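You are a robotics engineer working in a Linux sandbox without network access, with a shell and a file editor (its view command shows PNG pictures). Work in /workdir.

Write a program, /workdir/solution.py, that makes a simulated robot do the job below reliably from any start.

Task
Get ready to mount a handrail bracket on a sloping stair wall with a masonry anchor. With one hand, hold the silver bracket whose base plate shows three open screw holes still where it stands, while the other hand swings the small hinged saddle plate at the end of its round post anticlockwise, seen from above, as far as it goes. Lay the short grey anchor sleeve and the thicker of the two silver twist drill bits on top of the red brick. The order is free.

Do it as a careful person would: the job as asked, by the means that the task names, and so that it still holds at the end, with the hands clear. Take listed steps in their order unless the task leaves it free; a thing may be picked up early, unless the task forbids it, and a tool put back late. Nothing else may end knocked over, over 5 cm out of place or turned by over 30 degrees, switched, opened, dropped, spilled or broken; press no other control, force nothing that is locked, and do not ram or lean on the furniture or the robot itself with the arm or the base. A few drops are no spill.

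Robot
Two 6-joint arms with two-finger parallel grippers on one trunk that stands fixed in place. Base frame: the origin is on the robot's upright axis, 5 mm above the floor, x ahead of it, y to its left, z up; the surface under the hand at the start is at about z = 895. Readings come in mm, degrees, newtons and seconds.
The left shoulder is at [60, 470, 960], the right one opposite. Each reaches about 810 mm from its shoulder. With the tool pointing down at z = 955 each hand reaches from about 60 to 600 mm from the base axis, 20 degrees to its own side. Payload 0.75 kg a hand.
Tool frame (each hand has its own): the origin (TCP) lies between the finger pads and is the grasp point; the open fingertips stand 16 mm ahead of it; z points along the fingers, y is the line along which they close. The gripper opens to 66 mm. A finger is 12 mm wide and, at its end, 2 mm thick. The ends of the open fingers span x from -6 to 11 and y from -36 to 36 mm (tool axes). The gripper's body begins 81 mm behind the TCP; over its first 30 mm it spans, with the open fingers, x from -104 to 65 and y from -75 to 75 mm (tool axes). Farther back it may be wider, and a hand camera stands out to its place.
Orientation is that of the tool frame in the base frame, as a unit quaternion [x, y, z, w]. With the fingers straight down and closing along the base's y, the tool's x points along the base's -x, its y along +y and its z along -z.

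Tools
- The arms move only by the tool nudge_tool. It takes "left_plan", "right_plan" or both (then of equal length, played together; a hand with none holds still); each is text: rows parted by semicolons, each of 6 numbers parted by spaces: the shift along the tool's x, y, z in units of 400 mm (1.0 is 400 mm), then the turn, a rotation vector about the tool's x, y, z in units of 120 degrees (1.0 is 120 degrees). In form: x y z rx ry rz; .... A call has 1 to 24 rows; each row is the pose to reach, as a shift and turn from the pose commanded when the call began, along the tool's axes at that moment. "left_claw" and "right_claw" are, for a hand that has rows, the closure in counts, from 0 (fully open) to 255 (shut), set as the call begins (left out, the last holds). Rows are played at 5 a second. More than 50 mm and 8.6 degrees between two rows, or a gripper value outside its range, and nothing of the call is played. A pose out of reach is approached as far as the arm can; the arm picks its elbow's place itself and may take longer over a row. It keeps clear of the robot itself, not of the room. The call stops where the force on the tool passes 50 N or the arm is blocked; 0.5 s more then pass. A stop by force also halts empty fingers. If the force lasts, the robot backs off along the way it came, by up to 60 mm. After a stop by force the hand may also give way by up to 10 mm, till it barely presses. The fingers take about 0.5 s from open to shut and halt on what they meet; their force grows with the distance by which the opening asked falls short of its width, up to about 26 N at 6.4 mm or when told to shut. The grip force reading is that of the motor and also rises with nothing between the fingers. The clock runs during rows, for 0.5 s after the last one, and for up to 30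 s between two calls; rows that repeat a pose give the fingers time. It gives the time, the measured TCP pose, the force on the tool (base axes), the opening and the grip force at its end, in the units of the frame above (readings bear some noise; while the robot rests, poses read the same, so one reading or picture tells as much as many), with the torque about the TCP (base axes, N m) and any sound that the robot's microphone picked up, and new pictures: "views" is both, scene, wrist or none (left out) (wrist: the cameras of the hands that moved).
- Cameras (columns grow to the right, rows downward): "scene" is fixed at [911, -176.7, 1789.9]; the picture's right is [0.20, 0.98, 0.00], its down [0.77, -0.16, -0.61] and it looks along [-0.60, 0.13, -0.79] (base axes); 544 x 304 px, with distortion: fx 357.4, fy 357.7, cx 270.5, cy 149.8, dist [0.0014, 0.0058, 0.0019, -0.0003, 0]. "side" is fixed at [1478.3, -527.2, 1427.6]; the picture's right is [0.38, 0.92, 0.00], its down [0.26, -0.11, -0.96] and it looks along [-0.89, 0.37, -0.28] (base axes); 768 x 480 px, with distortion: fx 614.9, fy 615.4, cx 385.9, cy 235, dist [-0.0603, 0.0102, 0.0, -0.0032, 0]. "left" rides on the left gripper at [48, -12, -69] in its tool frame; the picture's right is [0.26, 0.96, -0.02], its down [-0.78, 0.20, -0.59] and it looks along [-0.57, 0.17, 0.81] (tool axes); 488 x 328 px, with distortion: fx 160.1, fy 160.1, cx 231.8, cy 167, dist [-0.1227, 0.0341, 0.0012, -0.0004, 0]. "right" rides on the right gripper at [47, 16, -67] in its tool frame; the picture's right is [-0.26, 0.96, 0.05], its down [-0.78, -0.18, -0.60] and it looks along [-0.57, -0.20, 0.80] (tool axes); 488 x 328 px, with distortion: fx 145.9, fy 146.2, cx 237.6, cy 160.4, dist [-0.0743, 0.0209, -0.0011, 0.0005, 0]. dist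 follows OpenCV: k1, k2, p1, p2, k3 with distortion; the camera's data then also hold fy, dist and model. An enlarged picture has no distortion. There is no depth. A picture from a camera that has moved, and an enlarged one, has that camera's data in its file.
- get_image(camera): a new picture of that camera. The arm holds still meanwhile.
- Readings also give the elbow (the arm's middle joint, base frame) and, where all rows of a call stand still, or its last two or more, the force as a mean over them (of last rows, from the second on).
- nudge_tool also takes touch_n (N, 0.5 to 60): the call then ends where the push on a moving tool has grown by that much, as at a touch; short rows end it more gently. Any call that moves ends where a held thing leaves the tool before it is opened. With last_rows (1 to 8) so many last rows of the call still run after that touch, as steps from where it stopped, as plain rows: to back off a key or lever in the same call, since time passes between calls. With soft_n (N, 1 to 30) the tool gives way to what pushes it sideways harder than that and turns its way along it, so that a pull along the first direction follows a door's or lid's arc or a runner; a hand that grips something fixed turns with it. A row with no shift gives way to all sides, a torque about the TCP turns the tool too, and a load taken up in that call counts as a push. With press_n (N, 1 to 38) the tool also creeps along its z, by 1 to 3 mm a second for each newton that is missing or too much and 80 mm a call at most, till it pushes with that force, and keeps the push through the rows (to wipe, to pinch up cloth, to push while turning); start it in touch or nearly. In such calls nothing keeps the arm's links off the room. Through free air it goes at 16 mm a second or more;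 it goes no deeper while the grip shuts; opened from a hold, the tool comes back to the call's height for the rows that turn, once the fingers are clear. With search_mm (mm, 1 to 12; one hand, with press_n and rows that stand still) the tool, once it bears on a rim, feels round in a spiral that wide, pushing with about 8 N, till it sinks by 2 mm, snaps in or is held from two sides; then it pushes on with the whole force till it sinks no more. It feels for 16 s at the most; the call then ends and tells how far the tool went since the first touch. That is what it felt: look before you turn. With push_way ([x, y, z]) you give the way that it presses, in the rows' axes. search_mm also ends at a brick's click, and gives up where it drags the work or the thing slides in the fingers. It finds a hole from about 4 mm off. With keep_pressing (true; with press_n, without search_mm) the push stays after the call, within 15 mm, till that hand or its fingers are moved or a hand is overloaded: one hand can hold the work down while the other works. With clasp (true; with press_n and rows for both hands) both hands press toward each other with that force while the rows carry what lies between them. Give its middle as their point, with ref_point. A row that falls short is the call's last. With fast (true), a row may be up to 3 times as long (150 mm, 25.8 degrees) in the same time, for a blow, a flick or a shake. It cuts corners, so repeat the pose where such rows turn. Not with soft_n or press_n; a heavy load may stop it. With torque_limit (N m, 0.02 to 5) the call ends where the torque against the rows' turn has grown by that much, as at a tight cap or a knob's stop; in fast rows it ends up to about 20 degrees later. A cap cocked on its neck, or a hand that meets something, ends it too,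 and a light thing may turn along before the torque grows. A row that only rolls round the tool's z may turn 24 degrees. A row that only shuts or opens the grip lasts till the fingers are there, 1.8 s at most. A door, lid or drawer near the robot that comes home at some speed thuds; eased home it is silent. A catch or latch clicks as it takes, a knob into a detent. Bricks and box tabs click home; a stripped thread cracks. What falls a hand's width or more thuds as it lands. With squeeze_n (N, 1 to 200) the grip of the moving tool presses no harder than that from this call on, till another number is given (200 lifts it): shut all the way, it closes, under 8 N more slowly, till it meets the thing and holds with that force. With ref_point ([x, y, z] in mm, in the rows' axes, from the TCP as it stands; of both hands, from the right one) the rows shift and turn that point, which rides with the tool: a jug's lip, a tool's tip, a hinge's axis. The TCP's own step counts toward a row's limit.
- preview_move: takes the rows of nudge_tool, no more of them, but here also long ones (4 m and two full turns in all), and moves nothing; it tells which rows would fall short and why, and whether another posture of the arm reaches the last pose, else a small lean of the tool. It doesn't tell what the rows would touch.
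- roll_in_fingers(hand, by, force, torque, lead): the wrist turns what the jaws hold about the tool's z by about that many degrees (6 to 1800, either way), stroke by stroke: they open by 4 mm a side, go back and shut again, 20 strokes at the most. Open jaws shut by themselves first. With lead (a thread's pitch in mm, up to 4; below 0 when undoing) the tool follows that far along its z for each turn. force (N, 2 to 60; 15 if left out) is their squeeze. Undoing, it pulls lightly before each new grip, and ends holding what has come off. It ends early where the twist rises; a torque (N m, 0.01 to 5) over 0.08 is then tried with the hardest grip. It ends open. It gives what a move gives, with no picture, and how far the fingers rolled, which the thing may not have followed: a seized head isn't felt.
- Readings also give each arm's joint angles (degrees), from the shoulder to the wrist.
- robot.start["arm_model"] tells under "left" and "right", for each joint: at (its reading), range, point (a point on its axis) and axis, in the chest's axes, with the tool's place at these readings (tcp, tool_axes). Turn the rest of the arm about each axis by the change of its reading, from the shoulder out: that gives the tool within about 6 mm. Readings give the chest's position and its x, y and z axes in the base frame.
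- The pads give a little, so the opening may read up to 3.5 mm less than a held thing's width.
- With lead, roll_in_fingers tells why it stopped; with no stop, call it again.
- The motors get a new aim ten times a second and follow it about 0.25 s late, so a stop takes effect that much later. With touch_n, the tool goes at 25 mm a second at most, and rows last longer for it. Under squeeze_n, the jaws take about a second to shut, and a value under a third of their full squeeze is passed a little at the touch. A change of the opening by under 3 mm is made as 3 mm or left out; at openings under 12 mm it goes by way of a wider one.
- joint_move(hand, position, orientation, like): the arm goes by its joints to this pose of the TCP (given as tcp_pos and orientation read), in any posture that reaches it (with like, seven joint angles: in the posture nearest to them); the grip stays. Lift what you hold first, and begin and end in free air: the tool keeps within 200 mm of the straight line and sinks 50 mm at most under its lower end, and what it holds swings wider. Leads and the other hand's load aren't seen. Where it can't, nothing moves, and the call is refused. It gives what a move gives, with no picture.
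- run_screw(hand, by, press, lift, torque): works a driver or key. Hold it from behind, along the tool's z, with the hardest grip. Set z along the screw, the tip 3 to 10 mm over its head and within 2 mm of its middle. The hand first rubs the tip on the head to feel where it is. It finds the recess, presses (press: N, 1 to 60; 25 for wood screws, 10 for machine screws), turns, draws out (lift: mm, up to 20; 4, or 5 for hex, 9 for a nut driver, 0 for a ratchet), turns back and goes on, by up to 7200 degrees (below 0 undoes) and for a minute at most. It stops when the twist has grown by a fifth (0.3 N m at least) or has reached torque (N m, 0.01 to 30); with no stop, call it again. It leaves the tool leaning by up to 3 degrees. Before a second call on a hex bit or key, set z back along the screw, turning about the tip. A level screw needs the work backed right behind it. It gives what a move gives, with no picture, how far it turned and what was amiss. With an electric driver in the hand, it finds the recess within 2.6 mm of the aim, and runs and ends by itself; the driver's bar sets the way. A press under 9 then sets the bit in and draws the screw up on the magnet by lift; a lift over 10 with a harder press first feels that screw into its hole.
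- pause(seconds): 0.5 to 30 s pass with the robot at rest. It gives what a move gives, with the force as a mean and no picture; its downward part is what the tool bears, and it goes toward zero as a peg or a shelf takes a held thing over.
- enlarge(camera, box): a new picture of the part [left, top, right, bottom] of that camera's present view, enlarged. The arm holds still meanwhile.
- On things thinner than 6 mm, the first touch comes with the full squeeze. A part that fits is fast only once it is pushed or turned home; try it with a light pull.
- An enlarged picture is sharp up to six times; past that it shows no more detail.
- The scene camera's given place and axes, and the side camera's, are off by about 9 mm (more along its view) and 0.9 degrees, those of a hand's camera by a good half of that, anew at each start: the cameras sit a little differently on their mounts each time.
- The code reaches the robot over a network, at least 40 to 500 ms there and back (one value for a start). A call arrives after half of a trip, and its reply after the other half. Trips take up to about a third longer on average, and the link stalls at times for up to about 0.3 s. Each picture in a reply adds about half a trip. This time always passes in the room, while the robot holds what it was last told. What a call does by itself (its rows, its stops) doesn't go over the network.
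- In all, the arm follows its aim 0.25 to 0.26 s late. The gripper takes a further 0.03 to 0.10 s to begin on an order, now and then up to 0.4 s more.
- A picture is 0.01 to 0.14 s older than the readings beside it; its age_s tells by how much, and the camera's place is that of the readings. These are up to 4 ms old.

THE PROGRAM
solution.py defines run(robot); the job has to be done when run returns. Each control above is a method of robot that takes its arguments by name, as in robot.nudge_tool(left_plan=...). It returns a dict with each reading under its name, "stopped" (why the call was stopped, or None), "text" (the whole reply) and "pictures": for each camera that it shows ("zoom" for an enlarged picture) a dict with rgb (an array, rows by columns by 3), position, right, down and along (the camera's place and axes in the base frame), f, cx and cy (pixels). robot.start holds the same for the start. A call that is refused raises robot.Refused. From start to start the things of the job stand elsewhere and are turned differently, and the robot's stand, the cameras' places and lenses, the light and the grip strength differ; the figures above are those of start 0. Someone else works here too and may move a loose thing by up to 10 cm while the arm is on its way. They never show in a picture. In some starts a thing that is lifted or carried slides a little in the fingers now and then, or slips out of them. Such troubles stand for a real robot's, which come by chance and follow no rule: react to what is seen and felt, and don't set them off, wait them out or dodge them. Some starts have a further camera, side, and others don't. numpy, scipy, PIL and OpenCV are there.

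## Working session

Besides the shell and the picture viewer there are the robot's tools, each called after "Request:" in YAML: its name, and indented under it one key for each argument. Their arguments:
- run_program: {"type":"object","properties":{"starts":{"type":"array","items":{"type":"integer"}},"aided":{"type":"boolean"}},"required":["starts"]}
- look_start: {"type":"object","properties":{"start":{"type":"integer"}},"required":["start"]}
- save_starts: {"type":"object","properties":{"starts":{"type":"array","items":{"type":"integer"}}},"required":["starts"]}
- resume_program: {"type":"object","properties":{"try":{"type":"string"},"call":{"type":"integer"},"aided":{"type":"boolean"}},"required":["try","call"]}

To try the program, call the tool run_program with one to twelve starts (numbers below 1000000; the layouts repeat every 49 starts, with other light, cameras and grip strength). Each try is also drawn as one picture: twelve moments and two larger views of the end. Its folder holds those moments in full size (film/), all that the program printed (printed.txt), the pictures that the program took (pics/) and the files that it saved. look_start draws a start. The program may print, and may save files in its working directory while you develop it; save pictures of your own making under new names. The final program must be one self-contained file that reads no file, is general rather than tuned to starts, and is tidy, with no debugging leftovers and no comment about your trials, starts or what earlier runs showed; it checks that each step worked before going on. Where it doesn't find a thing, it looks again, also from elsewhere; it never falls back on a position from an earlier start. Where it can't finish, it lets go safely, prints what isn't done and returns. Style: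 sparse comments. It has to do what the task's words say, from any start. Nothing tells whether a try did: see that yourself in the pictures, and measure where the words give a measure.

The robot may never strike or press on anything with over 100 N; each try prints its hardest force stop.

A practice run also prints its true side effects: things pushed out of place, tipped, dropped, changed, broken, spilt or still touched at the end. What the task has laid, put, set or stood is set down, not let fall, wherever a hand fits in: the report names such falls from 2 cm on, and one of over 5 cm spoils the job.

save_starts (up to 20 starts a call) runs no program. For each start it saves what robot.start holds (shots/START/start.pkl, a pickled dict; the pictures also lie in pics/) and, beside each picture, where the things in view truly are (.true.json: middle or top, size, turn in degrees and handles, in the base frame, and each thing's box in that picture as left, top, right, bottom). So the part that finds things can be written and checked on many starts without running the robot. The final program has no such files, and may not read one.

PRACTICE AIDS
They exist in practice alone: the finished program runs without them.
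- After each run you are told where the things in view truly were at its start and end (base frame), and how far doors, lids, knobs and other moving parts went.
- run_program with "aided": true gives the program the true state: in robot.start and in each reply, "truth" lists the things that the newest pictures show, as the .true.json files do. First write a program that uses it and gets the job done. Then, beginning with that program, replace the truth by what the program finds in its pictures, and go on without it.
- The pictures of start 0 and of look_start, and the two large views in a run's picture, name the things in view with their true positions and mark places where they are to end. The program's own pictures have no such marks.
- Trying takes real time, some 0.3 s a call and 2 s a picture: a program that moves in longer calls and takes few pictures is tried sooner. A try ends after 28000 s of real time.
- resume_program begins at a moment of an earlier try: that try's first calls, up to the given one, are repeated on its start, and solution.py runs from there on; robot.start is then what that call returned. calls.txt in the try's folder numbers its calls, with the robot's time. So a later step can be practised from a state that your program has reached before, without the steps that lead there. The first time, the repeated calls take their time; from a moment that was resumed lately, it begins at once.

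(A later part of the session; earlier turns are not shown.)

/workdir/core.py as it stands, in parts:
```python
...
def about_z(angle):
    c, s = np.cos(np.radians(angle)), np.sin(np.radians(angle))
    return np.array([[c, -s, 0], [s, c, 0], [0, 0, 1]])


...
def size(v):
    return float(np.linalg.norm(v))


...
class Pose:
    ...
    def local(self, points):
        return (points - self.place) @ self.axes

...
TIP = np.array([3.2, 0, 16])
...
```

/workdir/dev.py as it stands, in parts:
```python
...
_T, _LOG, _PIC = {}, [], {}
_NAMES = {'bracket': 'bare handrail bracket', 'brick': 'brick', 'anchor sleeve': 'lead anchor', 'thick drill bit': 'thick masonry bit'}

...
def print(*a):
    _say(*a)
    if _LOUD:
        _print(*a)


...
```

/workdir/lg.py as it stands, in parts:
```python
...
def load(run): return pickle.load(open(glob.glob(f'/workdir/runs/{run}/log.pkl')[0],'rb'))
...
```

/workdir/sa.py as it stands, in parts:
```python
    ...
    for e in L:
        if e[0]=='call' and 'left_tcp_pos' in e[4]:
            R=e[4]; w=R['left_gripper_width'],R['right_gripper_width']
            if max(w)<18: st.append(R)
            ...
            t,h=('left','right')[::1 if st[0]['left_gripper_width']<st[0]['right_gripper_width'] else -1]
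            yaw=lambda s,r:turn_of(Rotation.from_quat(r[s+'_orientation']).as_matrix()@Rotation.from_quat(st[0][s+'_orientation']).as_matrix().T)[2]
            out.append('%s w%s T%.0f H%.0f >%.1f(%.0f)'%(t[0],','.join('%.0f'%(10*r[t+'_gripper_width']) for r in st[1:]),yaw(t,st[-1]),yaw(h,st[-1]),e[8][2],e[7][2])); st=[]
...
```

```bash
cd /workdir && cat p3_arm.py p4_plan.py
```

```text
# The robot

class Linkage:
    """Waist, shoulder, elbow and a spherical wrist, for either arm in the right arm's signs."""
    used = [0, 1, 3, 4, 5, 6]
    straightest = 34
    flip = 80

    def __init__(self, start, side):
        model = start['arm_model'][side]
        mirror = np.sign(model['axis'][0][2])
        self.signs = np.array([mirror, 1, 1, mirror, 1, mirror])
        self.low, self.high = np.sort(np.array(model['range'])[self.used] * self.signs[:, None], axis=1).T
        self.low[2] = self.straightest
        at = np.array(model['at'])[self.used] * self.signs
        shoulder, elbow, wrist = (np.array(model['point'][i]) for i in (1, 3, 5))
        self.shoulder = shoulder + start['chest position']
        self.upper, self.fore, self.hand = size(elbow - shoulder), size(wrist - elbow), size(model['tcp'] - wrist)
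        self.crank = heading((about_z(-at[0]) @ (elbow - shoulder))[[2, 0]]) - at[1]

    def forward(self, q):
        waist = about_z(q[0])
        fore = waist @ about_y(q[1] + q[2])
        axes = fore @ about_z(q[3]) @ about_y(q[4]) @ about_z(q[5])
        elbow = self.shoulder + self.upper * (waist @ about_y(q[1] + self.crank))[:, 2]
        return Pose(elbow + self.fore * fore[:, 2] + self.hand * axes[:, 2], axes)

    def inverse(self, pose):
        wrist = pose(-self.hand * Z) - self.shoulder
        cosine = (wrist @ wrist - self.upper ** 2 - self.fore ** 2) / (2 * self.upper * self.fore)
        if abs(cosine) >= 1:
            return None
        bend = np.arccos(cosine)
        upper = heading([wrist[2], size(wrist[:2])]) - heading([self.upper + self.fore * cosine, self.fore * np.sin(bend)])
        q = [heading(wrist), upper - self.crank, np.degrees(bend) + self.crank]
        m = (about_z(q[0]) @ about_y(q[1] + q[2])).T @ pose.axes
        q = np.array(q + [heading(m[:2, 2]), heading([m[2, 2], size(m[:2, 2])]), heading([-m[2, 0], m[2, 1]])])
        return q if ((q >= self.low) & (q <= self.high)).all() else None

    def eased(self, pose):
        """The pose, leant about the fingertips towards the shoulder if that brings it within reach."""
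        axis = unit(np.cross(self.shoulder - pose(TIP), pose.axes[:, 2]))
        for angle in range(22):
            leant = Pose.putting(TIP, pose(TIP), turn(angle * axis) @ pose.axes)
            q = self.inverse(leant)
            if q is not None and q[2] > self.straightest + 3:
                return leant
        return pose

    def strain(self, *poses):
        """A cost that grows towards the joints' ends and the straight wrist; infinite out of reach or if the wrist flips."""
        joints = []
        for pose in poses:
            q = self.inverse(pose)
            if q is None or joints and np.abs(q - joints[-1]).max() > self.flip:
                return np.inf
            joints.append(q)
        q = np.array(joints)
        room = np.c_[np.minimum(q - self.low, self.high - q) - [5, 5, 5, 5, 5, 18], q[:, 4] - 15, (115 - np.abs(q[:, 3])) / 2]
        return np.inf if room.min() < 0 else float((np.maximum(1 - room / 18, 0) ** 2).sum(1).max())

    def jacobian(self, q, point):
        here = self.forward(q)
        steps = [self.forward(q + d) for d in 0.01 * np.eye(6)]
        return np.column_stack([np.r_[s(point) - here(point), turn_of(s.axes @ here.axes.T)] for s in steps]) / 0.01


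@dataclass
class Load:
    """The openings between which a thing is held, and the one that lets it go."""
    thinnest: float
    thickest: float
    loose: float


class Arm:
    # How far a joint's aim must swing over before the joint follows a reversal.
    play = np.array([0.22, 1.85, 0.55, 0.2, 0.3, 0.15])
    # More than the jaws can give; naming a limit makes them go slowly.
    full_squeeze = 60

    def __init__(self, cell, side):
        self.cell, self.side = cell, side
        self.linkage = Linkage(cell.robot.start, side)
        picture = cell.robot.start['pictures'][side]
        self.camera = View(picture)
        self.mount = self.pose.inverse() @ Pose(self.camera.eye, self.camera.axes)
        self.lens_error, self.lens_score, self.load = np.zeros(3), FINGERTIPS.least_score, None
        self.reset_aim()

    def reading(self, name):
        return self.cell.readings[f'{self.side}_{name}']

    @property
    def pose(self):
        return Pose(self.reading('tcp_pos'), Rotation.from_quat(self.reading('orientation')).as_matrix())

    @property
    def joints(self):
        return np.array(self.reading('joint angles'))[self.linkage.used] * self.linkage.signs

    @property
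    def opening(self):
        return self.reading('gripper_width')

    def reset_aim(self):
        self.aim, self.way = self.joints, np.zeros(6)

    def rows(self, aims):
        origin = self.linkage.forward(self.aim).inverse()
        steps = [origin @ self.linkage.forward(q) for q in aims]
        return ';'.join(' '.join(f'{v:.6f}' for v in np.r_[s.place / 400, turn_of(s.axes) / 120]) for s in steps)

    def send(self, aims, **options):
        for first in range(0, len(aims), 24):
            part = aims[first:first + 24]
            reply = self.cell.robot.nudge_tool(**{f'{self.side}_plan': self.rows(part)}, **options)
            self.arrived(reply, part[-1])

    def arrived(self, reply, aim):
        self.cell.readings.update(reply)
        self.aim = aim
        if reply['stopped'] or 'out of reach' in reply['text']:
            self.reset_aim()
            raise Trouble(f"a move fell short: {reply['stopped'] or 'out of reach'}")

    def turn_joints(self, changes):
        """Play a row for each change of the joints, taking up their play where they reverse."""
        aims = [self.aim]
        for change in changes:
            way = np.where(np.abs(change) > 0.05, np.sign(change), self.way)
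            aims.append(aims[-1] + change + self.play * (way - self.way) / 2)
            self.way = way
        self.send(aims[1:])

    def path(self, start, goal, pace):
        """Joint angles along the fingertips' straight way between two poses, or None."""
        first, last = self.linkage.inverse(start), self.linkage.inverse(self.linkage.eased(goal))
        if last is None:
            return None
        first = self.joints if first is None else first
        rows = int(max(size(goal(TIP) - start(TIP)) / pace, size((last - first)[3:]) / 5.5)) + 1
        path = [first]
        for share in np.arange(1, rows + 1) / rows:
            axes = self.linkage.forward(first + share * (last - first)).axes
            q = self.linkage.inverse(Pose.putting(TIP, start(TIP) + share * (goal(TIP) - start(TIP)), axes))
            if q is None or np.abs(q - path[-1]).max() > 25:
                return None
            path.append(q)

    def go(self, goal, pace=25.0, aloft=False):
        path = self.path(self.pose, goal, pace)
        if path is None or not aloft and np.ptp(path, axis=0).max() > self.linkage.flip:
            raise Trouble(f'the {self.side} arm has no way to its goal')
        self.turn_joints(np.vstack([np.diff(path, axis=0), np.zeros(6)]))

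    def swing_to(self, goal):
        """Go by the joints, which also works from a stretched or odd posture."""
        joints = self.linkage.inverse(goal)
        like = np.insert(joints * self.linkage.signs, 2, 0)
        reply = self.cell.robot.joint_move(hand=self.side, position=goal.place.tolist(), like=like.tolist(),
                                           orientation=Rotation.from_matrix(goal.axes).as_quat().tolist())
        self.way = np.zeros(6)
        self.arrived(reply, joints)

    def edge(self, shift, axes, point=TIP):
        """One small step of a point of the hand; the other joints spare the stiff shoulder a reversal."""
        jacobian = self.linkage.jacobian(self.joints, point)
        twist = turn_of(axes @ self.pose.axes.T)
        weights = np.array([1, 1, 1, 0.6, 0.6, 0.6])
        wanted = np.r_[shift, twist * min(1, 3 / max(size(twist), 1e-6))] * weights
        for free in (np.ones(6), np.array([1, 0, 1, 1, 1, 1])):
            j = jacobian * weights[:, None] * free
            change = np.linalg.solve(j.T @ j + 0.03 * np.eye(6), j.T @ wanted)
            if change[1] * self.way[1] >= 0 or abs(change[1]) > 1.2:
                break
        self.turn_joints([change / max(np.abs(change).max() / 5, 1)])

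    def bear_down(self):
        """Make the joints' friction resist any lifting."""
        self.turn_joints([np.array([0, 0.25, 0.1, 0, 0, 0])])

    def lift(self, height):
        """Rise by the shoulder alone; it starts late, and the other joints would drag the fingertips meanwhile."""
        top = self.pose(TIP)[2] + height
        for _ in range(16):
            if self.pose(TIP)[2] < top:
                self.turn_joints([np.array([0, -0.5, 0, 0, 0, 0])])

    def near(self, goal, point, tolerance):
        twist = size(turn_of(goal.axes @ self.pose.axes.T))
        return size(goal(point) - self.pose(point)) < tolerance and twist < 2 + tolerance / 4

    def settle(self, goal, point=TIP, tolerance=1.2):
        goal = self.linkage.eased(goal)
        for _ in range(5):
            if self.near(goal, point, tolerance):
                return
            if self.near(goal, point, 11):
                self.edge(0.85 * (goal(point) - self.pose(point)), goal.axes, point)
            else:
                self.go(goal, 12)

    def grip(self, opening, rows=2, **options):
        claw = int(round(255 * (1 - opening / FULL_OPENING)))
        self.send([self.aim] * rows, **{f'{self.side}_claw': claw}, **options)

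    def clasp(self, load):
        self.load = load
        self.grip(0, squeeze_n=self.full_squeeze)
        self.check_hold()

    @property
    def holds(self):
        return self.load is not None and self.load.thinnest < self.opening < self.load.thickest

    def check_hold(self):
        if not self.holds:
            raise Trouble(f'the {self.side} hand has no proper hold, at {self.opening:.0f} mm')

    def release(self):
        if self.load:
            load, self.load = self.load, None
            self.grip(load.loose)

    def touch_down(self, goal):
        """Lower the fingertips over their goal until they lag by more than friction has made them, and ease off."""
        goal = self.linkage.eased(goal)
        aims, lag, sunk = [], 0.0, 0.0
        while (height := (self.pose(TIP) - goal(TIP))[2]) > -40:
            if lag > (6.3 if height < 18 else 16):
                return self.send([aims[-3]])
            aims.append(self.aim)
            self.edge((goal(TIP) - self.pose(TIP)) * [0.6, 0.6, 0] * (sunk > 1) - 2.5 * Z, goal.axes if sunk > 1 else self.pose.axes)
            sunk = height - (self.pose(TIP) - goal(TIP))[2]
            lag = max((min(lag, 0) if sunk > 1 else lag) + 2.5 - max(sunk, 0), -6)
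        raise Trouble('the hand met no surface')

    def set_down(self, goal, dip=0.0):
        """A light grip lets a rod that dips turn level as it lands; opening in two steps keeps it from rolling."""
        self.settle(goal.moved((30 + dip / 2) * Z), tolerance=5)
        self.grip(0, 1, squeeze_n=6)
        self.touch_down(goal)
        self.grip(self.opening + 3.2, squeeze_n=self.full_squeeze)
        self.release()

    def view(self, points, detail, blockers=()):
        whole, lens = copy(self.camera), self.pose @ self.mount
        shift = self.pose.axes @ self.lens_error
        whole.eye, whole.axes = lens.place + shift, lens.axes
        picture = self.cell.enlarged(self.side, whole, points, detail)
        return picture and View(picture, shift, [(self.pose, fingers(round(self.opening)), 1), *blockers], self.camera.cast)

    def calibrate(self):
        """Find the camera's true place on the hand from the open fingertips; tells whether they showed clearly."""
        tips = self.pose(FINGERTIPS.outline(None, 0)[0])
        view = self.view(np.vstack([around(tip, 14, 14) for tip in tips]), 0)
        view.blockers = []
        seen = FINGERTIPS.locate(view, self.pose)
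        if seen.score > self.lens_score:
            self.lens_error, self.lens_score = self.lens_error - self.pose.local(seen.pose.place), seen.score
        return seen.score > 0.75


class Cell:
    """The robot with its latest readings and its cameras."""

    def __init__(self, robot):
        self.robot = robot
        self.readings = dict(robot.start)
        self.arms = [Arm(self, side) for side in ('left', 'right')]
        self.scene = View(robot.start['pictures']['scene'])
        self.scene_error = np.zeros(3)

    def other(self, arm):
        return self.arms[arm is self.arms[0]]

    def enlarged(self, name, whole, points, detail):
        """A picture of these points with about detail pixels a mm, joined from tiles; None if they are out of view."""
        pixels = whole.project(points)
        low, high = np.maximum(pixels.min(0), 0), np.minimum(pixels.max(0), whole.shape)
        if (high - low).min() < 8:
            return None
        zoom = min(detail / whole.scale(points.mean(0)), 6)
        counts = np.ceil((high - low) * zoom / whole.shape - 0.15).clip(1).astype(int)
        step = (high - low) / counts
        tiles = []
        for index in np.array(list(np.ndindex(*counts))):
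            box = np.r_[low + step * index - 3, low + step * (index + 1) + 3].clip(0, np.tile(whole.shape, 2))
            tiles.append(self.robot.enlarge(camera=name, box=[int(v) for v in box])['pictures']['zoom'])
        return stitched(tiles)

    def view(self, points, detail, blockers=()):
        picture = self.enlarged('scene', self.scene, points - self.scene_error, detail)
        hands = [(arm.pose, hand_solids(arm.opening), 5) for arm in self.arms]
        return picture and View(picture, self.scene_error, [*hands, *blockers], self.scene.cast)


def stitched(tiles):
    """One picture from overlapping tiles, blended since each has an exposure of its own."""
    if len(tiles) == 1:
        return tiles[0]
    focal = tiles[0]['f']
    frames = [(np.array([[0, 0], t['rgb'].shape[1::-1]]) - [t['cx'], t['cy']]) * focal / t['f'] for t in tiles]
    low, high = np.vstack(frames).min(0), np.vstack(frames).max(0)
    total = 30 * np.append(np.median([tile['rgb'][::9, ::9] for tile in tiles], axis=(0, 1, 2)), 1).astype(np.float32)
    for tile, frame in zip(tiles, frames):
        rows, columns = (np.minimum(np.arange(n), np.arange(n)[::-1]) for n in tile['rgb'].shape[:2])
        weight = np.minimum.outer(rows, columns)[..., None].astype(np.float32) ** 2
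        place = np.column_stack([np.eye(2) * focal / tile['f'], frame[0] - low])
        total = total + cv2.warpAffine(np.dstack([tile['rgb'] * weight, weight]), place, (high - low).astype(int))
    return dict(tiles[0], rgb=total[..., :3] / total[..., 3:], cx=-low[0], cy=-low[1])


def around(centre, radius, height=0.0):
    """Points on a level ring, and on its copies above and below."""
    ring = arc(centre, radius * X, radius * Y, np.arange(0, 360, 30))[0]
    return np.vstack([ring - height * Z, ring + height * Z])


# Plans: hand poses in the frame of the thing that they work on

PADS = np.array([3.0, 0, 10.5])
RIM_OPENING = 28
POST_LOAD, RIM_LOAD = Load(7, 19, FULL_OPENING), Load(0.6, 8, 20)
OVERTURN = 9.0
HANDY_LEAN = -30


def attitude(course, lean, tilt=0.0):
    """Fingers down and camera ahead, leant forward, tilted sideways and set on a course."""
    return about_z(course) @ turn(tilt * X) @ about_y(-lean) @ DOWN


def backed(pose, distance, rise=0.0):
    return pose.moved(rise * Z - distance * pose.axes[:, 2])


def crowding(gap, least, ample):
    return np.inf if gap < least else 2 * max(0.0, (ample - gap) / (ample - least)) ** 2


def lowest(pose):
    return pose(skin_of(HAND_BODY))[:, 2].min()


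def cheapest(options, further):
    """The (cost, choice) option that is cheapest with its further cost added, which is slow to reckon."""
    lead = np.inf, None
    for cost, choice in sorted(options, key=lambda option: option[0]):
        if cost >= lead[0]:
            break
        lead = min(lead, (cost + further(choice), choice), key=lambda option: option[0])
    return lead


def holds(arm, bracket, hindrance):
    """Grips on the post, far enough ahead of the upright that no fingertip pries at it."""
    for facing, lean, tilt in product((1, -1), range(-12, 61, 12), range(-66, 67, 6)):
        spot = BRACKET.pivot * Z + (11 + 10 / np.cos(np.radians(lean)) + abs(tilt) / 20) * X
        hold = Pose.putting(PADS, spot, attitude(90 - 90 * facing, facing * lean, tilt))
        pose = bracket @ hold
        cost = 3 * arm.linkage.strain(backed(pose, 50, 45), backed(pose, 30, 20), pose)
        if cost < np.inf:
            cost += (min(facing * lean, 0) / 28) ** 2 + (tilt / 45) ** 2 + ((lean - 40) / 50) ** 2 + crowding(lowest(hold), 15, 50)
            yield cost + hindrance(pose, hand_solids(FULL_OPENING)), hold


@dataclass
class Twist:
    """A pinch on the faces of the saddle's rim. Shutting the jaws brings the saddle round to the first angle."""
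    pinch: Pose
    first: float

    def at(self, angle, deeper=0.0):
        pose = BRACKET.saddle(angle) @ backed(self.pinch, -deeper)
        return Pose.putting(PADS, pose(PADS), about_z(max(self.first - angle, 0)) @ pose.axes)

    def sweep(self, count):
        return [self.at(angle) for angle in np.linspace(self.first, BRACKET.stop + OVERTURN, count)]


def twists(arm, bracket, hindrance):
    """The fingers point at the post's axis and stop just short of the hinge."""
    for facing, lean, tilt, ahead in product((1, -1), range(-34, 55, 8), range(16, 41, 6), (0, 12, 24)):
        axes = attitude(90 * facing, lean, facing * tilt)
        y, z = -9.2 * unit(axes[1:, 2])
        twist = Twist(Pose.putting(TIP, BRACKET.rail + [-np.sqrt(21 ** 2 - z ** 2), y, z], axes), bracket.angle + ahead)
        poses = [bracket.pose @ pose for pose in twist.sweep(5)]
        cost = 3 * arm.linkage.strain(backed(poses[0], 45, 25), *poses, backed(poses[-1], 32, 10))
        if cost < np.inf and twist.first <= max(bracket.angle, BRACKET.stop):
            cost += ((tilt - 8 - 2.3 * z) / 8) ** 2 + ((lean - 20) / 50) ** 2 + ahead / 24 + crowding(lowest(twist.at(0)), 15, 50)
            cost += min(arm.linkage.strain(bracket.pose @ twist.at(BRACKET.stop + 24)), 2)
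            yield cost + max(hindrance(pose, hand_solids(RIM_OPENING)) for pose in poses[::4]), twist


def plan_swing(arms, bracket, hindrance):
    """Holder, hold, turner and twist. A bracket that seems just out of reach from afar is taken to be a little nearer."""
    def between(choice):
        _, hold, _, twist = choice
        cost = 0
        for pose in twist.sweep(2):
            cost += crowding(clearance(hold, HAND_BODY, pose, HAND_BODY), 15, 45)
            cost += crowding(clearance(hold, hand_solids(16), pose, hand_solids(RIM_OPENING)), 6, 16) if cost < np.inf else 0
        return cost

    inwards = unit(max((arm.linkage.shoulder - bracket.pose.place for arm in arms), key=size) * [1, 1, 0])
    for nearer in range(0, 49, 12):
        guess = replace(bracket, pose=bracket.pose.moved(nearer * inwards))
        options = [(a + b, (holder, hold, turner, twist)) for holder, turner in (arms, arms[::-1]) for (a, hold), (b, twist)
                   in product(holds(holder, guess.pose, hindrance), twists(turner, guess, hindrance))]
        if plan := cheapest(options, between)[1]:
            return plan
    raise Hopeless('it is not within reach of both hands')


@lru_cache(maxsize=None)
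def pinch(course, lean, tilt):
    """The hand on a rod that lies along the course at the origin, its fingertips down on the surface."""
    axes = attitude(course, lean, tilt)
    return Pose.putting(TIP, 5 * abs(axes[2, 0]) * Z, axes)


@lru_cache(maxsize=None)
def layings(rod):
    """Places, courses and tilts on the brick, with their costs. From a hand that is tilted more, a rod rolls away."""
    options = []
    for x, y, course, tilt in product(range(-66, 67, 12), range(-27, 28, 9), range(0, 360, 15), range(-24, 25, 12)):
        span = rod.radius * np.abs(about_z(course)[:2, 0])
        overhang, past_middle = max(0, *(np.abs([x, y]) + span - [92, 38])), max(0, span[0] + 4 - abs(x))
        cost = size([x / 40, y / 13, tilt / 18, overhang / 9, past_middle / 15]) ** 2
        options.append((cost, (np.array([x, y, BRICK.height]), course, tilt)))
    return options


def plan_laying(arm, rod, lean, brick, hindrance, taken):
    """The cost of laying a rod on the brick, clear of the rods on it, and the hand's pose for that."""
    def hand_at(spot, course, tilt):
        return pinch(course, lean, tilt).moved(spot)

    def further(choice):
        (spot, course, _), hand = choice, hand_at(*choice)
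        cost = 3 * arm.linkage.strain((brick @ hand).moved(20 * Z))
        for other in taken if cost < np.inf else ():
            cost += 4 * crowding(clearance(Pose(spot, about_z(course)), rod.solids, *other), 3, 33)
            cost += crowding(clearance(hand, fingers(18), *other), 5, 18)
        return cost + hindrance(brick @ hand, HAND_BODY) if cost < np.inf else cost

    cost, choice = cheapest(layings(rod), further)
    return cost, choice and hand_at(*choice)


@dataclass
class Pick:
    """A pinch on a rod and the lean to lay it with: on the brick, or on the bench for a next arm to take it on."""
    arm: Arm
    hand: Pose
    lean: float
    next_arm: Arm = None


def plan_pick(arms, rod, place, brick, hindrance, taken):
    """The lean for the laying is best near that of the pinch, so that the rod comes down level."""
    @lru_cache(maxsize=None)
    def laying(arm, lean):
        return plan_laying(arm, rod, lean, brick, hindrance, taken)[0]

    def direct(arm, lean):
        leans = [(((later - lean) / 18) ** 2, later) for later in range(-54, 55, 6) if abs(later - lean) < 45]
        return cheapest(leans, lambda later: laying(arm, later))

    def sequel(pick):
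        cost, lean = direct(pick.arm, pick.lean)
        return (cost, replace(pick, lean=lean)) if cost <= relay else (relay, replace(pick, next_arm=nearest))

    nearest = min(arms, key=lambda arm: size(arm.linkage.shoulder - brick.place))
    relay, options = 4 + direct(nearest, HANDY_LEAN)[0], []
    for arm, course, lean, tilt in product(arms, (0, 180), range(-42, 37, 6), range(-25, 26, 5)):
        hand = pinch(course, lean, tilt)
        cost = 3 * arm.linkage.strain(backed(place @ hand, 0, 36), place @ hand) + ((lean - 10) / 30) ** 2 + (tilt / 6) ** 2
        options.append((cost + crowding(lowest(hand), 14 * (lean > 0), 30), Pick(arm, hand, lean)))
    _, pick = cheapest(options, lambda one: hindrance(place @ one.hand, hand_solids(rod.width + 10)) + sequel(one)[0])
    if pick is None:
        raise Hopeless('no hand can take it to the brick')
    return sequel(pick)[1]


def plan_relay(pick, spots, hindrance):
    """The hand's pose for putting a rod down on one of the spots, pointing at the next arm's shoulder."""
    options = []
    for spot, course in product(spots, (0, 180)):
        place = Pose(spot, about_z(heading(pick.next_arm.linkage.shoulder - spot)))
        poses = place @ pinch(course, pick.lean, 0), place @ pinch(0, HANDY_LEAN, 0)
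        strains = [arm.linkage.strain(pose.moved(60 * Z), pose) for arm, pose in zip((pick.arm, pick.next_arm), poses)]
        options.append((3 * sum(strains), poses))
    _, poses = cheapest(options, lambda both: sum(hindrance(pose, hand_solids(FULL_OPENING)) for pose in both))
    if poses is None:
        raise Trouble('the bench has no bare place to pass it on')
    return poses[0]
```

```bash
cd /workdir && cat > ps.py <<'E'
import pickle,glob,sys,numpy as np
for d in sorted(sum((glob.glob(f'runs/{a}*') for a in sys.argv[1:]),[])):
    try: L=pickle.load(open(d+'/log.pkl','rb'))
    except Exception as e: continue
    hist={}
    for e in L:
        tr = e[1].get('truth') if e[0]=='start' else e[4].get('truth') if e[0]=='call' else None
        n = 0 if e[0]=='start' else e[1]
        for t in tr or []:
            hist.setdefault(t['name'],[]).append((n,np.array(t['centre']),t.get('yaw')))
    h=hist.get('pointed pan-head screw')
    if not h: continue
    ev=[]
    for a,b in zip(h,h[1:]):
        if np.linalg.norm(a[1]-b[1])>1.5 or abs(a[2]-b[2])>2.5: ev.append('%d-%d d%s y%.0f'%(a[0],b[0],np.round(b[1]-a[1])[:2],b[2]-a[2]))
    if ev: print(d[5:], ev)
E
python3 ps.py 04 05; ls -d runs/04* runs/05* | wc -l
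```

```text
041_start164 ['129-130 d[1. 2.] y1']
048_start138 ['195-196 d[-1.  0.] y0', '196-197 d[-1. -2.] y1', '197-198 d[-1. -1.] y0', '198-199 d[1. 2.] y5', '199-200 d[ 0. -1.] y-1', '202-203 d[3. 3.] y0', '203-204 d[1. 2.] y0']
048_start40 ['192-193 d[1. 3.] y2']
048_start89 ['195-196 d[ 0. -1.] y2', '196-197 d[-2. -2.] y-1', '201-202 d[0. 0.] y3', '202-203 d[1. 1.] y4']
050_start246 ['189-190 d[ 0. -1.] y0', '190-191 d[ 0. -1.] y0', '191-192 d[-3.  0.] y8', '192-193 d[0. 0.] y2']
051_start260 ['214-215 d[0. 2.] y-3']
052_start268 ['218-219 d[0. 2.] y1']
052_start272 ['242-243 d[0. 2.] y1']
052_start273 ['225-226 d[ 0. -1.] y0', '227-228 d[-5. -3.] y16', '228-229 d[2. 3.] y-1']
76
```

```bash
cd /workdir && cat > ps2.py <<'E'
import pickle,glob,sys,numpy as np
from core import *
d=glob.glob('runs/'+sys.argv[1].replace('.','_start'))[0]; a,b=map(int,sys.argv[2:4])
L=pickle.load(open(d+'/log.pkl','rb'))
T={}
for e in L:
    if e[0]!='call': continue
    r=e[4]; T.update({t['name']:t for t in r.get('truth') or []})
    if a<=e[1]<=b and e[2]=='nudge_tool':
        side='left' if 'left_plan' in e[3] else 'right'
        p=Pose(r[side+'_tcp_pos'],Rotation.from_quat(r[side+'_orientation']).as_matrix())
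        s=T['lead anchor']; F=Pose(s['centre'],about_z(s['yaw']+90))
        w=T['pointed pan-head screw']
        print(e[1],side[0],np.round(F.local(p(TIP)),0),'z',np.round(p.axes[:,2]@F.axes,2),'y',np.round(p.axes[:,1]@F.axes,2),'o%.0f'%r[side+'_gripper_width'],'screw',np.round(F.local(np.array(w['centre']))),round(w['yaw']-s['yaw']))
print(T['pointed pan-head screw']);print(T['lead anchor'])
E
python3 ps2.py 052.273 210 232; grep -n "SLEEVE\|BIT =" p*.py | head; grep -n "roomiest" p*.py
```

```text
212 l [-19.   4.  89.] z [ 0.32  0.01 -0.95] y [-0.03  1.    0.  ] o42 screw [-25.  39.  -1.] 142
213 l [-5.  9. 48.] z [ 0.31 -0.04 -0.95] y [ 0.1   1.   -0.01] o42 screw [-25.  39.  -1.] 142
215 l [ 2.  8. 25.] z [ 0.31 -0.03 -0.95] y [0.12 0.99 0.  ] o42 screw [-25.  39.  -1.] 142
217 l [ 2.  7. 24.] z [ 0.31 -0.04 -0.95] y [0.13 0.99 0.  ] o20 screw [-25.  39.  -1.] 142
218 l [ 3.  8. 22.] z [ 0.31 -0.04 -0.95] y [0.13 0.99 0.  ] o20 screw [-25.  39.  -1.] 142
219 l [ 2.  5. 20.] z [ 0.3  -0.03 -0.95] y [ 0.08  1.   -0.01] o20 screw [-25.  39.  -1.] 142
220 l [ 1.  5. 17.] z [ 0.3  -0.03 -0.95] y [ 0.08  1.   -0.01] o20 screw [-25.  39.  -1.] 142
221 l [ 2.  4. 15.] z [ 0.31 -0.02 -0.95] y [0.08 1.   0.  ] o20 screw [-25.  39.  -1.] 142
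222 l [ 1.  4. 12.] z [ 0.31 -0.02 -0.95] y [0.08 1.   0.  ] o20 screw [-25.  39.  -1.] 142
223 l [ 2.  4. 10.] z [ 0.31 -0.02 -0.95] y [ 0.08  1.   -0.  ] o20 screw [-25.  39.  -1.] 142
224 l [1. 5. 9.] z [ 0.31 -0.02 -0.95] y [0.08 1.   0.  ] o20 screw [-25.  39.  -1.] 142
225 l [1. 6. 5.] z [ 0.31 -0.02 -0.95] y [0.08 1.   0.  ] o20 screw [-25.  39.  -1.] 142
226 l [2. 6. 5.] z [ 0.31 -0.03 -0.95] y [ 0.08  1.   -0.  ] o20 screw [-24.  38.   1.] 142
227 l [3. 5. 5.] z [ 0.32 -0.02 -0.95] y [ 0.07  1.   -0.  ] o20 screw [-24.  37.   2.] 144
228 l [2. 3. 0.] z [ 0.31 -0.03 -0.95] y [ 0.08  1.   -0.  ] o20 screw [-27.  33.  -1.] 160
229 l [ 1.  5. -4.] z [ 0.31 -0.02 -0.95] y [ 0.08  1.   -0.  ] o20 screw [-27.  36.  -1.] 159
230 l [ 1.  5. -4.] z [ 0.31 -0.02 -0.95] y [ 0.08  1.   -0.  ] o20 screw [-27.  36.  -1.] 159
231 l [ 1.  5. -4.] z [ 0.31 -0.02 -0.95] y [ 0.08  1.   -0.  ] o20 screw [-27.  36.  -1.] 159
232 l [ 1.  5. -4.] z [ 0.31 -0.02 -0.95] y [0.08 1.   0.  ] o20 screw [-27.  36.  -1.] 159
{'name': 'pointed pan-head screw', 'centre': [454.0, 247.0, 909.0], 'size': [11.0, 11.0, 67.0], 'yaw': 45.0, 'tilt': 87, 'foot_top_z': [900.0, 919.0]}
{'name': 'lead anchor', 'centre': [616.0, 191.0, 975.0], 'size': [10.0, 10.0, 38.0], 'yaw': -129.0, 'tilt': 89, 'foot_top_z': [968.0, 982.0]}
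p2_see.py:571:SLEEVE, BIT = Rod('anchor sleeve', 38, 9.8, 2), Rod('thick drill bit', 102, 8, 0)
p5_job.py:361:        return [BRACKET] * (not self.swung) + [rod for rod in (BIT, SLEEVE) if rod not in self.laid]
p2_see.py:113:    roomiest: float = 0.0
p2_see.py:556:        return replace(lead, pose=pose, roomiest=self.roomiest(chart, pose))
p2_see.py:558:    def roomiest(self, chart, pose):
p5_job.py:289:        hand = hand.moved(seen.roomiest * X)
```

```bash
cd /workdir && sed -n '/^class Rod/,$p' p2_see.py
```

```text
class Rod:
    """A round thing of grey metal that lies along x. Its origin is on the surface under its middle."""
    bulky = False
    detail = 2.8
    least_score = 0.25

    def __init__(self, name, length, width, taper):
        self.name, self.length, self.width, self.taper = name, length, width, taper
        self.middle, self.radius = Z * width / 2, length / 2
        self.core, self.flanks = np.linspace(-0.3, 0.3, 9) * width, np.array([-1, 1]) * (width / 2 + 5)
        self.solids = [box((-length / 2, length / 2), (-width / 2, width / 2), (0, width))]

    def measured(self, chart, strip, height):
        """A strip as a sighting of this rod, scored by its length, its width and its look."""
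        def probe(image, xs, ys):
            return chart.at(image, frame(np.dstack(np.meshgrid(xs, ys * slant, 0))))

        frame = Pose(strip.mean(0), about_z(heading(np.linalg.eigh(np.cov(strip[:, :2].T))[1][:, 1])))
        eye, along = frame.local(chart.eye), frame.local(strip)[:, 0]
        slant = np.hypot(1, eye[1] / eye[2])
        ends = np.array([along.min(), along.max()])
        beyond = ends[:, None] + np.outer([-1, 1], [2.5, 4, 5.5])
        ends += [1, -1] * (0.5 + 0.4 * (self.width - self.taper) * np.abs(eye[0] - ends) / eye[2])
        excess = np.ptp(ends) / self.length - 1
        if abs(excess) > 0.55:
            return Sighting(frame)

        xs, ys = np.arange(ends[0] + 2, ends[1] - 2, chart.pitch), np.arange(-10, 10, chart.pitch)
        on_red = probe(chart.red, xs, self.flanks).mean() > 0.55
        band = self.band(chart, probe, xs, ys, on_red) + 1e-6
        frame = frame.moved(frame.axes[:, 1] * np.average(ys, weights=band) * slant)

        free = np.array([probe(chart.shown, stretch, self.core).all() for stretch in beyond])
        if free.all() or excess > 0:
            doubt = np.hypot(height / eye[2], 0.02 + 0.8 / self.length) * (1 + on_red)
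            middle, length_fit = ends.mean(), np.exp(-(excess / doubt) ** 2 / 10)
        else:
            middle = (ends + [self.radius, -self.radius])[free.argmax()]
            length_fit = 0.5 * free.any() * ramp(excess, -0.6, -0.2)
        width_fit = ramp(abs(band.sum() * chart.pitch - self.width - 0.4 + 1.2 * on_red) - self.taper, 2.8, 1.6)
        strength = np.median(probe(chart.streaks[1], xs, self.core)) + 1e-6
        runs_on = max(probe(chart.streaks[1], stretch, self.core).mean(0).min() for stretch in beyond) / strength
        look = 1 if on_red else self.look(chart, probe, xs, strength, size(eye))
        score = length_fit * width_fit * ramp(runs_on, 0.4, 0.15) * look
        return Sighting(Pose(frame(middle * X) - self.middle, frame.axes), score=score, on_red=on_red)

    @staticmethod
    def band(chart, probe, xs, ys, on_red):
        """Where the metal is across a strip; unlike its shadow, it varies lengthwise."""
        if on_red:
            return ramp(probe(chart.amid_red, xs, ys).mean(1), 0.3, 0.5)
        changes = np.abs(np.gradient(probe(chart.grey, xs, ys), axis=1)) * probe(chart.shown, xs, ys)
        changes = np.minimum(changes, np.percentile(changes, 95)).mean(1)
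        return ramp((changes - changes.min()) / (np.ptp(changes) + 1e-6), 0.3, 0.55)

    def look(self, chart, probe, xs, strength, distance):
        """How much a strip looks like grey, gleaming metal on the plain, light bench: 0 to 1."""
        rim = np.linspace(xs[0] - 9, xs[-1] + 9, 30)
        clear = (probe(chart.shown, rim, self.flanks) > 0) & (probe(chart.red, rim, self.flanks) < 0.2)
        if clear.mean() < 0.3:
            return 0.0
        clutter = np.percentile(probe(chart.streaks[0], rim, self.flanks)[clear], 70) / strength
        dark, light = np.percentile(probe(chart.grey, rim, self.flanks)[clear], [22, 85])
        crosswise, lengthwise = np.abs(np.gradient(probe(chart.grey, xs, np.arange(-7, 8) * chart.pitch))).mean((1, 2))
        grain = crosswise / (lengthwise + 1e-6)
        colour = probe(chart.rgb, xs, self.core).mean((0, 1)) + 1
        by_brick = ramp(probe(chart.red, 2 * rim, 3 * self.flanks).mean(), 0.1, 0.3)
        gleam = np.percentile(probe(chart.gleams, xs, self.core).max(0), 60)
        # It mirrors a brick beside it and, from close by, the dark hand.
        tint = np.ptp(colour) / colour.mean() - 0.15 * by_brick
        shade = probe(chart.grey, xs, self.core).mean() - light + 0.15 * (by_brick + ramp(distance, 330, 130))
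        uneven = light - dark - self.length / 400
        return np.prod([ramp(grain, 1.5, 2.6), ramp(grain, 13, 8.5), ramp(strength, 0.05, 0.1), ramp(gleam, 0.02, 0.045),
                        ramp(tint, 0.34, 0.22), ramp(shade, -0.74, -0.5),
                        ramp(clutter, 0.25, 0.12), ramp(uneven, 0.32, 0.12), ramp(np.exp(light) - 30, 115, 155)])

    def find(self, view, guess, reach, swing, height):
        chart = Chart(view, guess.pose(self.middle), reach + self.radius + 25)
        found = [self.measured(chart, strip, max(height, 9)) for strip in chart.strips(self.length, self.width)]
        found = [one for one in found if one.score > 0 and one.on_red == guess.on_red]
        yaws = [(heading(one.pose.axes[:, 0] @ guess.pose.axes) + 90) % 180 - 90 for one in found]
        found = [one for one, yaw in zip(found, yaws) if abs(yaw) < swing + 8]
        if not found:
            return replace(guess, score=0.0)
        lead = max(found, key=lambda one: one.score / 2 ** sum(size(one.pose.place - decoy) < 25 for decoy in guess.decoys))
        alike = [one for one in found if one.score > 0.8 * lead.score and size(one.pose.place - lead.pose.place) < 12]
        way = sum(one.pose.axes[:, 0] * np.sign(one.pose.axes[:, 0] @ lead.pose.axes[:, 0]) for one in alike)
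        way = way if way @ guess.pose.axes[:, 0] >= 0 else -way
        pose = Pose(np.median([one.pose.place for one in alike], axis=0), about_z(heading(way)))
        return replace(lead, pose=pose, roomiest=self.roomiest(chart, pose))

    def roomiest(self, chart, pose):
        """The place near the middle where the least other metal lies in the fingers' way."""
        def clutter(x):
            beside = np.meshgrid(x + np.arange(-14, 15), np.outer([-1, 1], self.width / 2 + np.arange(6, 17)), 0)
            return (chart.at(chart.streaks[0], pose(np.dstack(beside))) > 0.12).mean() + abs(x) / 2000

        return min(range(-6, 7, 2), key=clutter)

    def confirms(self, view, sighting):
        return sighting.score > 0.55


FINGERTIPS, BRACKET, BRICK = Fingertips(), Bracket(), Brick()
SLEEVE, BIT = Rod('anchor sleeve', 38, 9.8, 2), Rod('thick drill bit', 102, 8, 0)
```

```bash
cd /workdir && cat > ps3.py <<'E'
import pickle,glob,sys,numpy as np
from core import *
out=[]
for d in sorted(sum((glob.glob(f'runs/{a}*') for a in sys.argv[1:]),[])):
    try: L=pickle.load(open(d+'/log.pkl','rb'))
    except Exception as e: continue
    T={};F=None;W=None
    for e in L:
        if e[0]!='call': continue
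        r=e[4]; T.update({t['name']:t for t in r.get('truth') or []})
        s=T.get('lead anchor')
        if not s: continue
        if F is None: F=Pose(s['centre'],about_z(s['yaw']+90))
        if W is None and 'pointed pan-head screw' in T: W=T['pointed pan-head screw']
        if e[2]=='nudge_tool' and e[3].get('squeeze_n')==60:
            side='left' if 'left_plan' in e[3] else 'right'
            p=Pose(r[side+'_tcp_pos'],Rotation.from_quat(r[side+'_orientation']).as_matrix())
            if e[3][side+'_claw']==255 and size(p(TIP)-F.place)<22 and 8.2<r[side+'_gripper_width']+0 or e[3][side+'_claw']==255 and size(p(TIP)-F.place)<18:
                out.append(F.local(np.array(s['centre']))[1])
                if W: print(d[5:8],d[14:],side[0],'%.1f'%out[-1],np.round(F.local(np.array(W['centre']))[:2]).astype(int),end=' | ')
                break
print(); print(len(out),np.mean(out),np.std(out))
E
python3 ps3.py 04 05
```

```text
040 104 l -3.1 [-25  39] | 040 130 r -3.6 [-24  39] | 040 160 l -5.4 [-25  39] | 041 164 l 7.2 [-26  38] | 041 166 l -4.5 [-25  39] | 041 167 l 2.6 [-25  40] | 041 168 l -2.7 [-25  39] | 042 169 l 0.0 [-25  38] | 042 170 l 8.2 [-25  38] | 042 172 l -3.3 [-25  38] | 043 158 l 2.7 [-24  38] | 043 171 l -5.8 [-25  38] | 043 180 l 5.5 [-24  39] | 043 181 l -1.3 [-25  39] | 043 182 l 4.9 [-25  39] | 043 183 l 4.9 [-24  39] | 048 138 l 4.9 [-24  38] | 048 40 l 2.2 [-24  38] | 048 89 l 3.6 [-24  38] | 050 245 l -2.2 [-24  39] | 050 246 l 4.0 [-26  39] | 050 247 l -4.5 [-25  39] | 050 248 l -4.1 [-25  39] | 050 249 l 5.4 [-25  39] | 050 250 l 2.8 [-25  39] | 050 251 l -0.9 [-25  39] | 050 252 l -2.2 [-25  38] | 050 253 l -3.9 [-26  39] | 050 254 l 0.5 [-24  39] | 050 255 l 5.9 [-24  39] | 050 256 l 4.5 [-24  38] | 051 158 l 4.5 [-24  38] | 051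 251 l -0.9 [-25  39] | 051 256 l 4.5 [-24  38] | 051 257 l -3.6 [-25  39] | 051 258 l 1.3 [-25  39] | 051 259 l -2.7 [-25  39] | 051 260 l 7.2 [-24  39] | 051 262 l 3.1 [-26  38] | 051 263 l 0.0 [-25  39] | 051 264 l -2.2 [-25  39] | 051 265 l 6.7 [-25  40] | 052 266 l -3.6 [-25  39] | 052 267 l 2.2 [-26  39] | 052 268 l 7.6 [-25  38] | 052 269 l -2.2 [-25  38] | 052 270 l 1.4 [-25  38] | 052 271 l -4.1 [-25  39] | 052 272 l 13.4 [-25  39] | 052 273 l 7.6 [-25  39] | 052 274 l -3.1 [-25  39] | 052 275 l -2.7 [-25  39] | 052 276 l -1.4 [-25  39] | 052 277 r -0.8 [-24  39] | 
54 1.0116154417365129 4.3500455455659415
```

```bash
cd /workdir && cat > ps3.py <<'E'
import pickle,glob,sys,numpy as np
from core import *
out=[]
NAME,TN=('anchor sleeve','lead anchor') if sys.argv[1]=='s' else ('thick drill bit','thick masonry bit')
for d in sorted(sum((glob.glob(f'runs/{a}*') for a in sys.argv[2:]),[])):
    try: L=pickle.load(open(d+'/log.pkl','rb'))
    except Exception as e: continue
    T={};F=None;seen=None;tr=[]
    for e in L:
        if e[0]=='find' and e[2]==NAME and e[7]: seen=e[7]; tr=[]; pic=e[3][0]; sh=e[3][1]
        if e[0]!='call': continue
        r=e[4]; T.update({t['name']:t for t in r.get('truth') or []})
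        s=T.get(TN)
        if not s: continue
        if F is None or not tr: F=Pose(s['centre'],about_z(s['yaw']+90))
        if e[2]!='nudge_tool' or not seen: continue
        side='left' if 'left_plan' in e[3] else 'right'
        p=Pose(r[side+'_tcp_pos'],Rotation.from_quat(r[side+'_orientation']).as_matrix())
        tr.append((F.local(p(TIP)),r[side+'_gripper_width'],F.local(np.array(s['centre']))))
        if e[3].get('squeeze_n')==60 and e[3][side+'_claw']==255 and size(p(TIP)-F.place)<30:
            est=F.local(seen[0]+4.5*Z)
            zt=tr[-1][0][2]
            b=[t for t in tr if t[0][2]>zt+7][-1]
            true_c=tr[-1][2][1]
            off=true_c-tr[-1][0][1]
            eye=F.local(np.array(pic['position'])+sh)-est
            sg=np.sign(p.axes[:,1]@F.axes[:,1])
            out.append((est[1]+off,b[0][1]-est[1],tr[-1][0][1]-b[0][1],eye[1]/eye[2],zt-est[2]+4.5,sg,p.axes[2,1]*sg))
            print(d[5:8],d[14:],side[0],'see %.1f aim %.1f slide %.1f slope %.2f dz %.0f sg %d tilt %.2f'%out[-1])
            break
o=np.array(out);print(len(o),o.mean(0).round(1),o.std(0).round(1)); np.save('ps3_%s.npy'%sys.argv[1],o)
E
python3 ps3.py s 043 05
```

```text
043 158 l see 0.2 aim -0.1 slide 2.5 slope -0.30 dz 2 sg 1 tilt 0.01
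043 171 l see -2.1 aim 0.7 slide -4.4 slope -0.20 dz 2 sg 1 tilt -0.00
043 180 l see 0.9 aim 0.9 slide 3.8 slope -0.06 dz 2 sg 1 tilt 0.00
043 181 l see 0.2 aim 0.7 slide -2.2 slope -0.08 dz 1 sg 1 tilt -0.00
043 182 l see 2.1 aim -0.1 slide 2.9 slope 0.01 dz 4 sg 1 tilt 0.00
043 183 l see 1.3 aim 0.2 slide 3.5 slope -0.08 dz 2 sg 1 tilt 0.01
050 245 l see 0.7 aim -0.1 slide -2.8 slope -0.12 dz 1 sg 1 tilt 0.00
050 246 l see 3.0 aim -0.2 slide 1.2 slope 0.12 dz 5 sg -1 tilt 0.00
050 247 l see -0.1 aim -0.8 slide -3.5 slope -0.11 dz 1 sg 1 tilt 0.00
050 248 l see -0.6 aim 0.4 slide -3.9 slope -0.15 dz 3 sg 1 tilt -0.01
050 249 l see 1.6 aim -0.7 slide 4.4 slope -0.09 dz 5 sg 1 tilt -0.00
050 250 l see 2.2 aim 1.3 slide -0.6 slope 0.12 dz 3 sg -1 tilt 0.00
050 251 l see 0.4 aim -0.5 slide -0.8 slope 0.14 dz 3 sg -1 tilt -0.00
050 252 l see 0.1 aim -0.5 slide -1.8 slope -0.17 dz 2 sg 1 tilt -0.01
050 253 l see 0.4 aim -2.2 slide -2.1 slope -0.07 dz 1 sg 1 tilt -0.01
050 254 l see 1.9 aim -0.1 slide -1.2 slope 0.13 dz 7 sg -1 tilt 0.05
050 255 l see 4.0 aim 1.3 slide 0.6 slope 0.13 dz 3 sg -1 tilt -0.14
050 256 l see 1.0 aim -0.0 slide 3.5 slope -0.14 dz -2 sg 1 tilt 0.00
051 158 l see 1.0 aim 0.0 slide 3.5 slope -0.28 dz 2 sg 1 tilt 0.00
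051 251 l see 0.9 aim -1.0 slide -0.8 slope 0.14 dz 3 sg -1 tilt -0.00
051 256 l see 1.7 aim 0.6 slide 2.2 slope -0.17 dz 2 sg 1 tilt 0.01
051 257 l see -1.2 aim -0.5 slide -1.9 slope -0.16 dz -1 sg 1 tilt -0.00
051 258 l see -2.2 aim 1.2 slide 2.3 slope 0.07 dz 5 sg -1 tilt -0.09
051 259 l see -0.4 aim -0.4 slide -1.9 slope -0.09 dz 1 sg 1 tilt -0.01
051 260 l see 2.6 aim 0.4 slide 4.2 slope -0.06 dz -0 sg 1 tilt 0.01
051 261 l see 2.4 aim -0.2 slide -2.2 slope 0.02 dz 3 sg -1 tilt -0.01
051 262 l see 1.5 aim 0.0 slide 1.6 slope 0.01 dz 2 sg 1 tilt 0.00
051 263 l see 0.9 aim -0.1 slide -0.8 slope 0.10 dz 4 sg -1 tilt -0.00
051 264 l see 0.0 aim 0.3 slide -2.6 slope -0.25 dz 2 sg 1 tilt -0.00
051 265 l see 2.4 aim 0.3 slide 3.9 slope -0.04 dz 1 sg 1 tilt 0.00
052 266 l see 0.2 aim -0.4 slide -3.4 slope -0.13 dz 4 sg 1 tilt -0.01
052 267 l see 0.9 aim 0.4 slide 0.9 slope -0.13 dz 1 sg 1 tilt -0.01
052 268 l see 1.6 aim -0.6 slide 6.7 slope -0.06 dz 0 sg 1 tilt 0.01
052 269 l see -0.2 aim 0.1 slide -2.1 slope -0.12 dz 2 sg 1 tilt -0.00
052 270 l see 0.0 aim 0.0 slide 1.3 slope -0.08 dz 1 sg 1 tilt -0.00
052 271 l see 0.2 aim -0.7 slide -3.6 slope -0.09 dz -1 sg 1 tilt -0.00
052 272 l see 7.7 aim 0.2 slide 5.5 slope 0.14 dz 3 sg -1 tilt -0.08
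052 273 l see 3.0 aim 1.4 slide 3.3 slope -0.12 dz 1 sg 1 tilt 0.01
052 274 l see 0.4 aim -1.1 slide -2.4 slope -0.17 dz 2 sg 1 tilt -0.00
052 275 l see -0.8 aim -0.6 slide -1.3 slope -0.10 dz 2 sg 1 tilt -0.00
052 276 l see -0.6 aim -1.6 slide 0.9 slope -0.00 dz 5 sg 1 tilt -0.00
052 277 r see 0.5 aim 0.1 slide -1.5 slope 0.07 dz 1 sg 1 tilt 0.09
42 [ 0.9 -0.   0.3 -0.1  2.2  0.5 -0. ] [1.7 0.7 2.9 0.1 1.8 0.9 0. ]
```

```bash
cd /workdir && cat t52.py | head -30; sed -n '/^class Chart/,/^class Rod/p' p2_see.py | head -80
```

```text
from lg import *
from multiprocessing import Pool
def one(d):
    try: L=load(d)
    except Exception: return []
    R=[]
    for e in finds(L):
        if e[2]=='bracket' and len(e[5])>1 and e[5][1]==180 and e[8]:
            s=sg(e[7]); t=sg(e[8]); dd=size(s.pose.place-t.pose.place)
            R.append((bool(dd<55 and s.pose.axes[:,0]@t.pose.axes[:,0]>.95),bool(BRACKET.confirms(view_of(e[3]),s)),d[1:3]+'.'+d[9:]+':%d s%.2f d%.0f'%(e[1],s.score,dd)))
    return R
if __name__=='__main__':
    R=sum(Pool(2).map(one,[d.split('/')[1] for d in sorted(glob.glob('runs/0[1-5]*/log.pkl'))]),[])
    print(len(R),[r for r in R if r[0]!=r[1]])
class Chart:
    """A view redrawn to scale on a level plane, with the patches of fine streaks that bare metal shows."""
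    pitch = 0.4

    def __init__(self, view, centre, radius):
        self.eye, self.corner = view.eye, centre - [radius, radius, 0]
        ticks = self.pitch * np.arange(5 * int(2 * radius / self.pitch / 5))
        grid = self.corner + np.dstack(np.meshgrid(ticks, ticks, 0))
        pixels = view.project(grid)
        shown = view.shows(grid[2::5, 2::5]).repeat(5, 0).repeat(5, 1)
        self.shown = morphed(shown.astype(np.uint8), cv2.MORPH_ERODE, 7)
        self.rgb = sample(view.rgb, pixels)
        self.grey = np.log(sample(view.grey, pixels) + 30)
        # Narrow streaks of red are only mirrored.
        self.red = morphed(redness(self.rgb), cv2.MORPH_OPEN, 17)
        self.gleams = morphed(self.grey, cv2.MORPH_TOPHAT, 9)
        self.amid_red = morphed((self.red > 0.5).astype(np.uint8), cv2.MORPH_BLACKHAT, 35).astype(np.float32)
        contrasts = (morphed(self.grey, cv2.MORPH_CLOSE, n) - morphed(self.grey, cv2.MORPH_OPEN, n) for n in (9, 15))
        self.streaks = [np.maximum(contrast * (1 - self.red), 0.3 * self.amid_red) * self.shown for contrast in contrasts]

    def at(self, image, points):
        return sample(image, (points - self.corner)[..., :2] / self.pitch)

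    def patches(self, least, most):
        for streaks, level in product(self.streaks, np.geomspace(0.025, 0.25, 7)):
            mask = morphed(morphed((streaks > level).astype(np.uint8), cv2.MORPH_CLOSE, 5), cv2.MORPH_OPEN, 7)
            _, labels, stats, _ = cv2.connectedComponentsWithStats(mask)
            for label, (x, y, width, height, count) in enumerate(stats):
                if label and least < count * self.pitch ** 2 < most:
                    rows, columns = np.nonzero(labels[y:y + height, x:x + width] == label)
                    yield self.corner + self.pitch * np.column_stack([columns + x, rows + y, 0 * rows])

    def strips(self, length, width):
        """The straight strips that make up the patches; things that touch share a patch."""
        normals = arc(0 * X, X, Y, np.arange(0, 180, 3))[0]
        for patch in self.patches(0.4 * length * width, 2 * length * width + 1500):
            rest = np.ones(len(patch), bool)
            while rest.sum() * self.pitch ** 2 > 0.35 * length * width:
                offsets = (patch - patch.mean(0)) @ normals.T
                offsets -= offsets.min() - 10
                counts = [np.bincount(row.astype(int), minlength=int(offsets.max()) + 10) for row in offsets[rest][::3].T]
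                votes = cv2.GaussianBlur(np.float32(counts), (21, 1), width / 3)
                angle, offset = np.unravel_index(votes.argmax(), votes.shape)
                inside = np.abs(offsets[:, angle] - offset - 0.5) < width / 2 + 1.5
                rest &= ~inside
                yield patch[inside]


class Rod:
```

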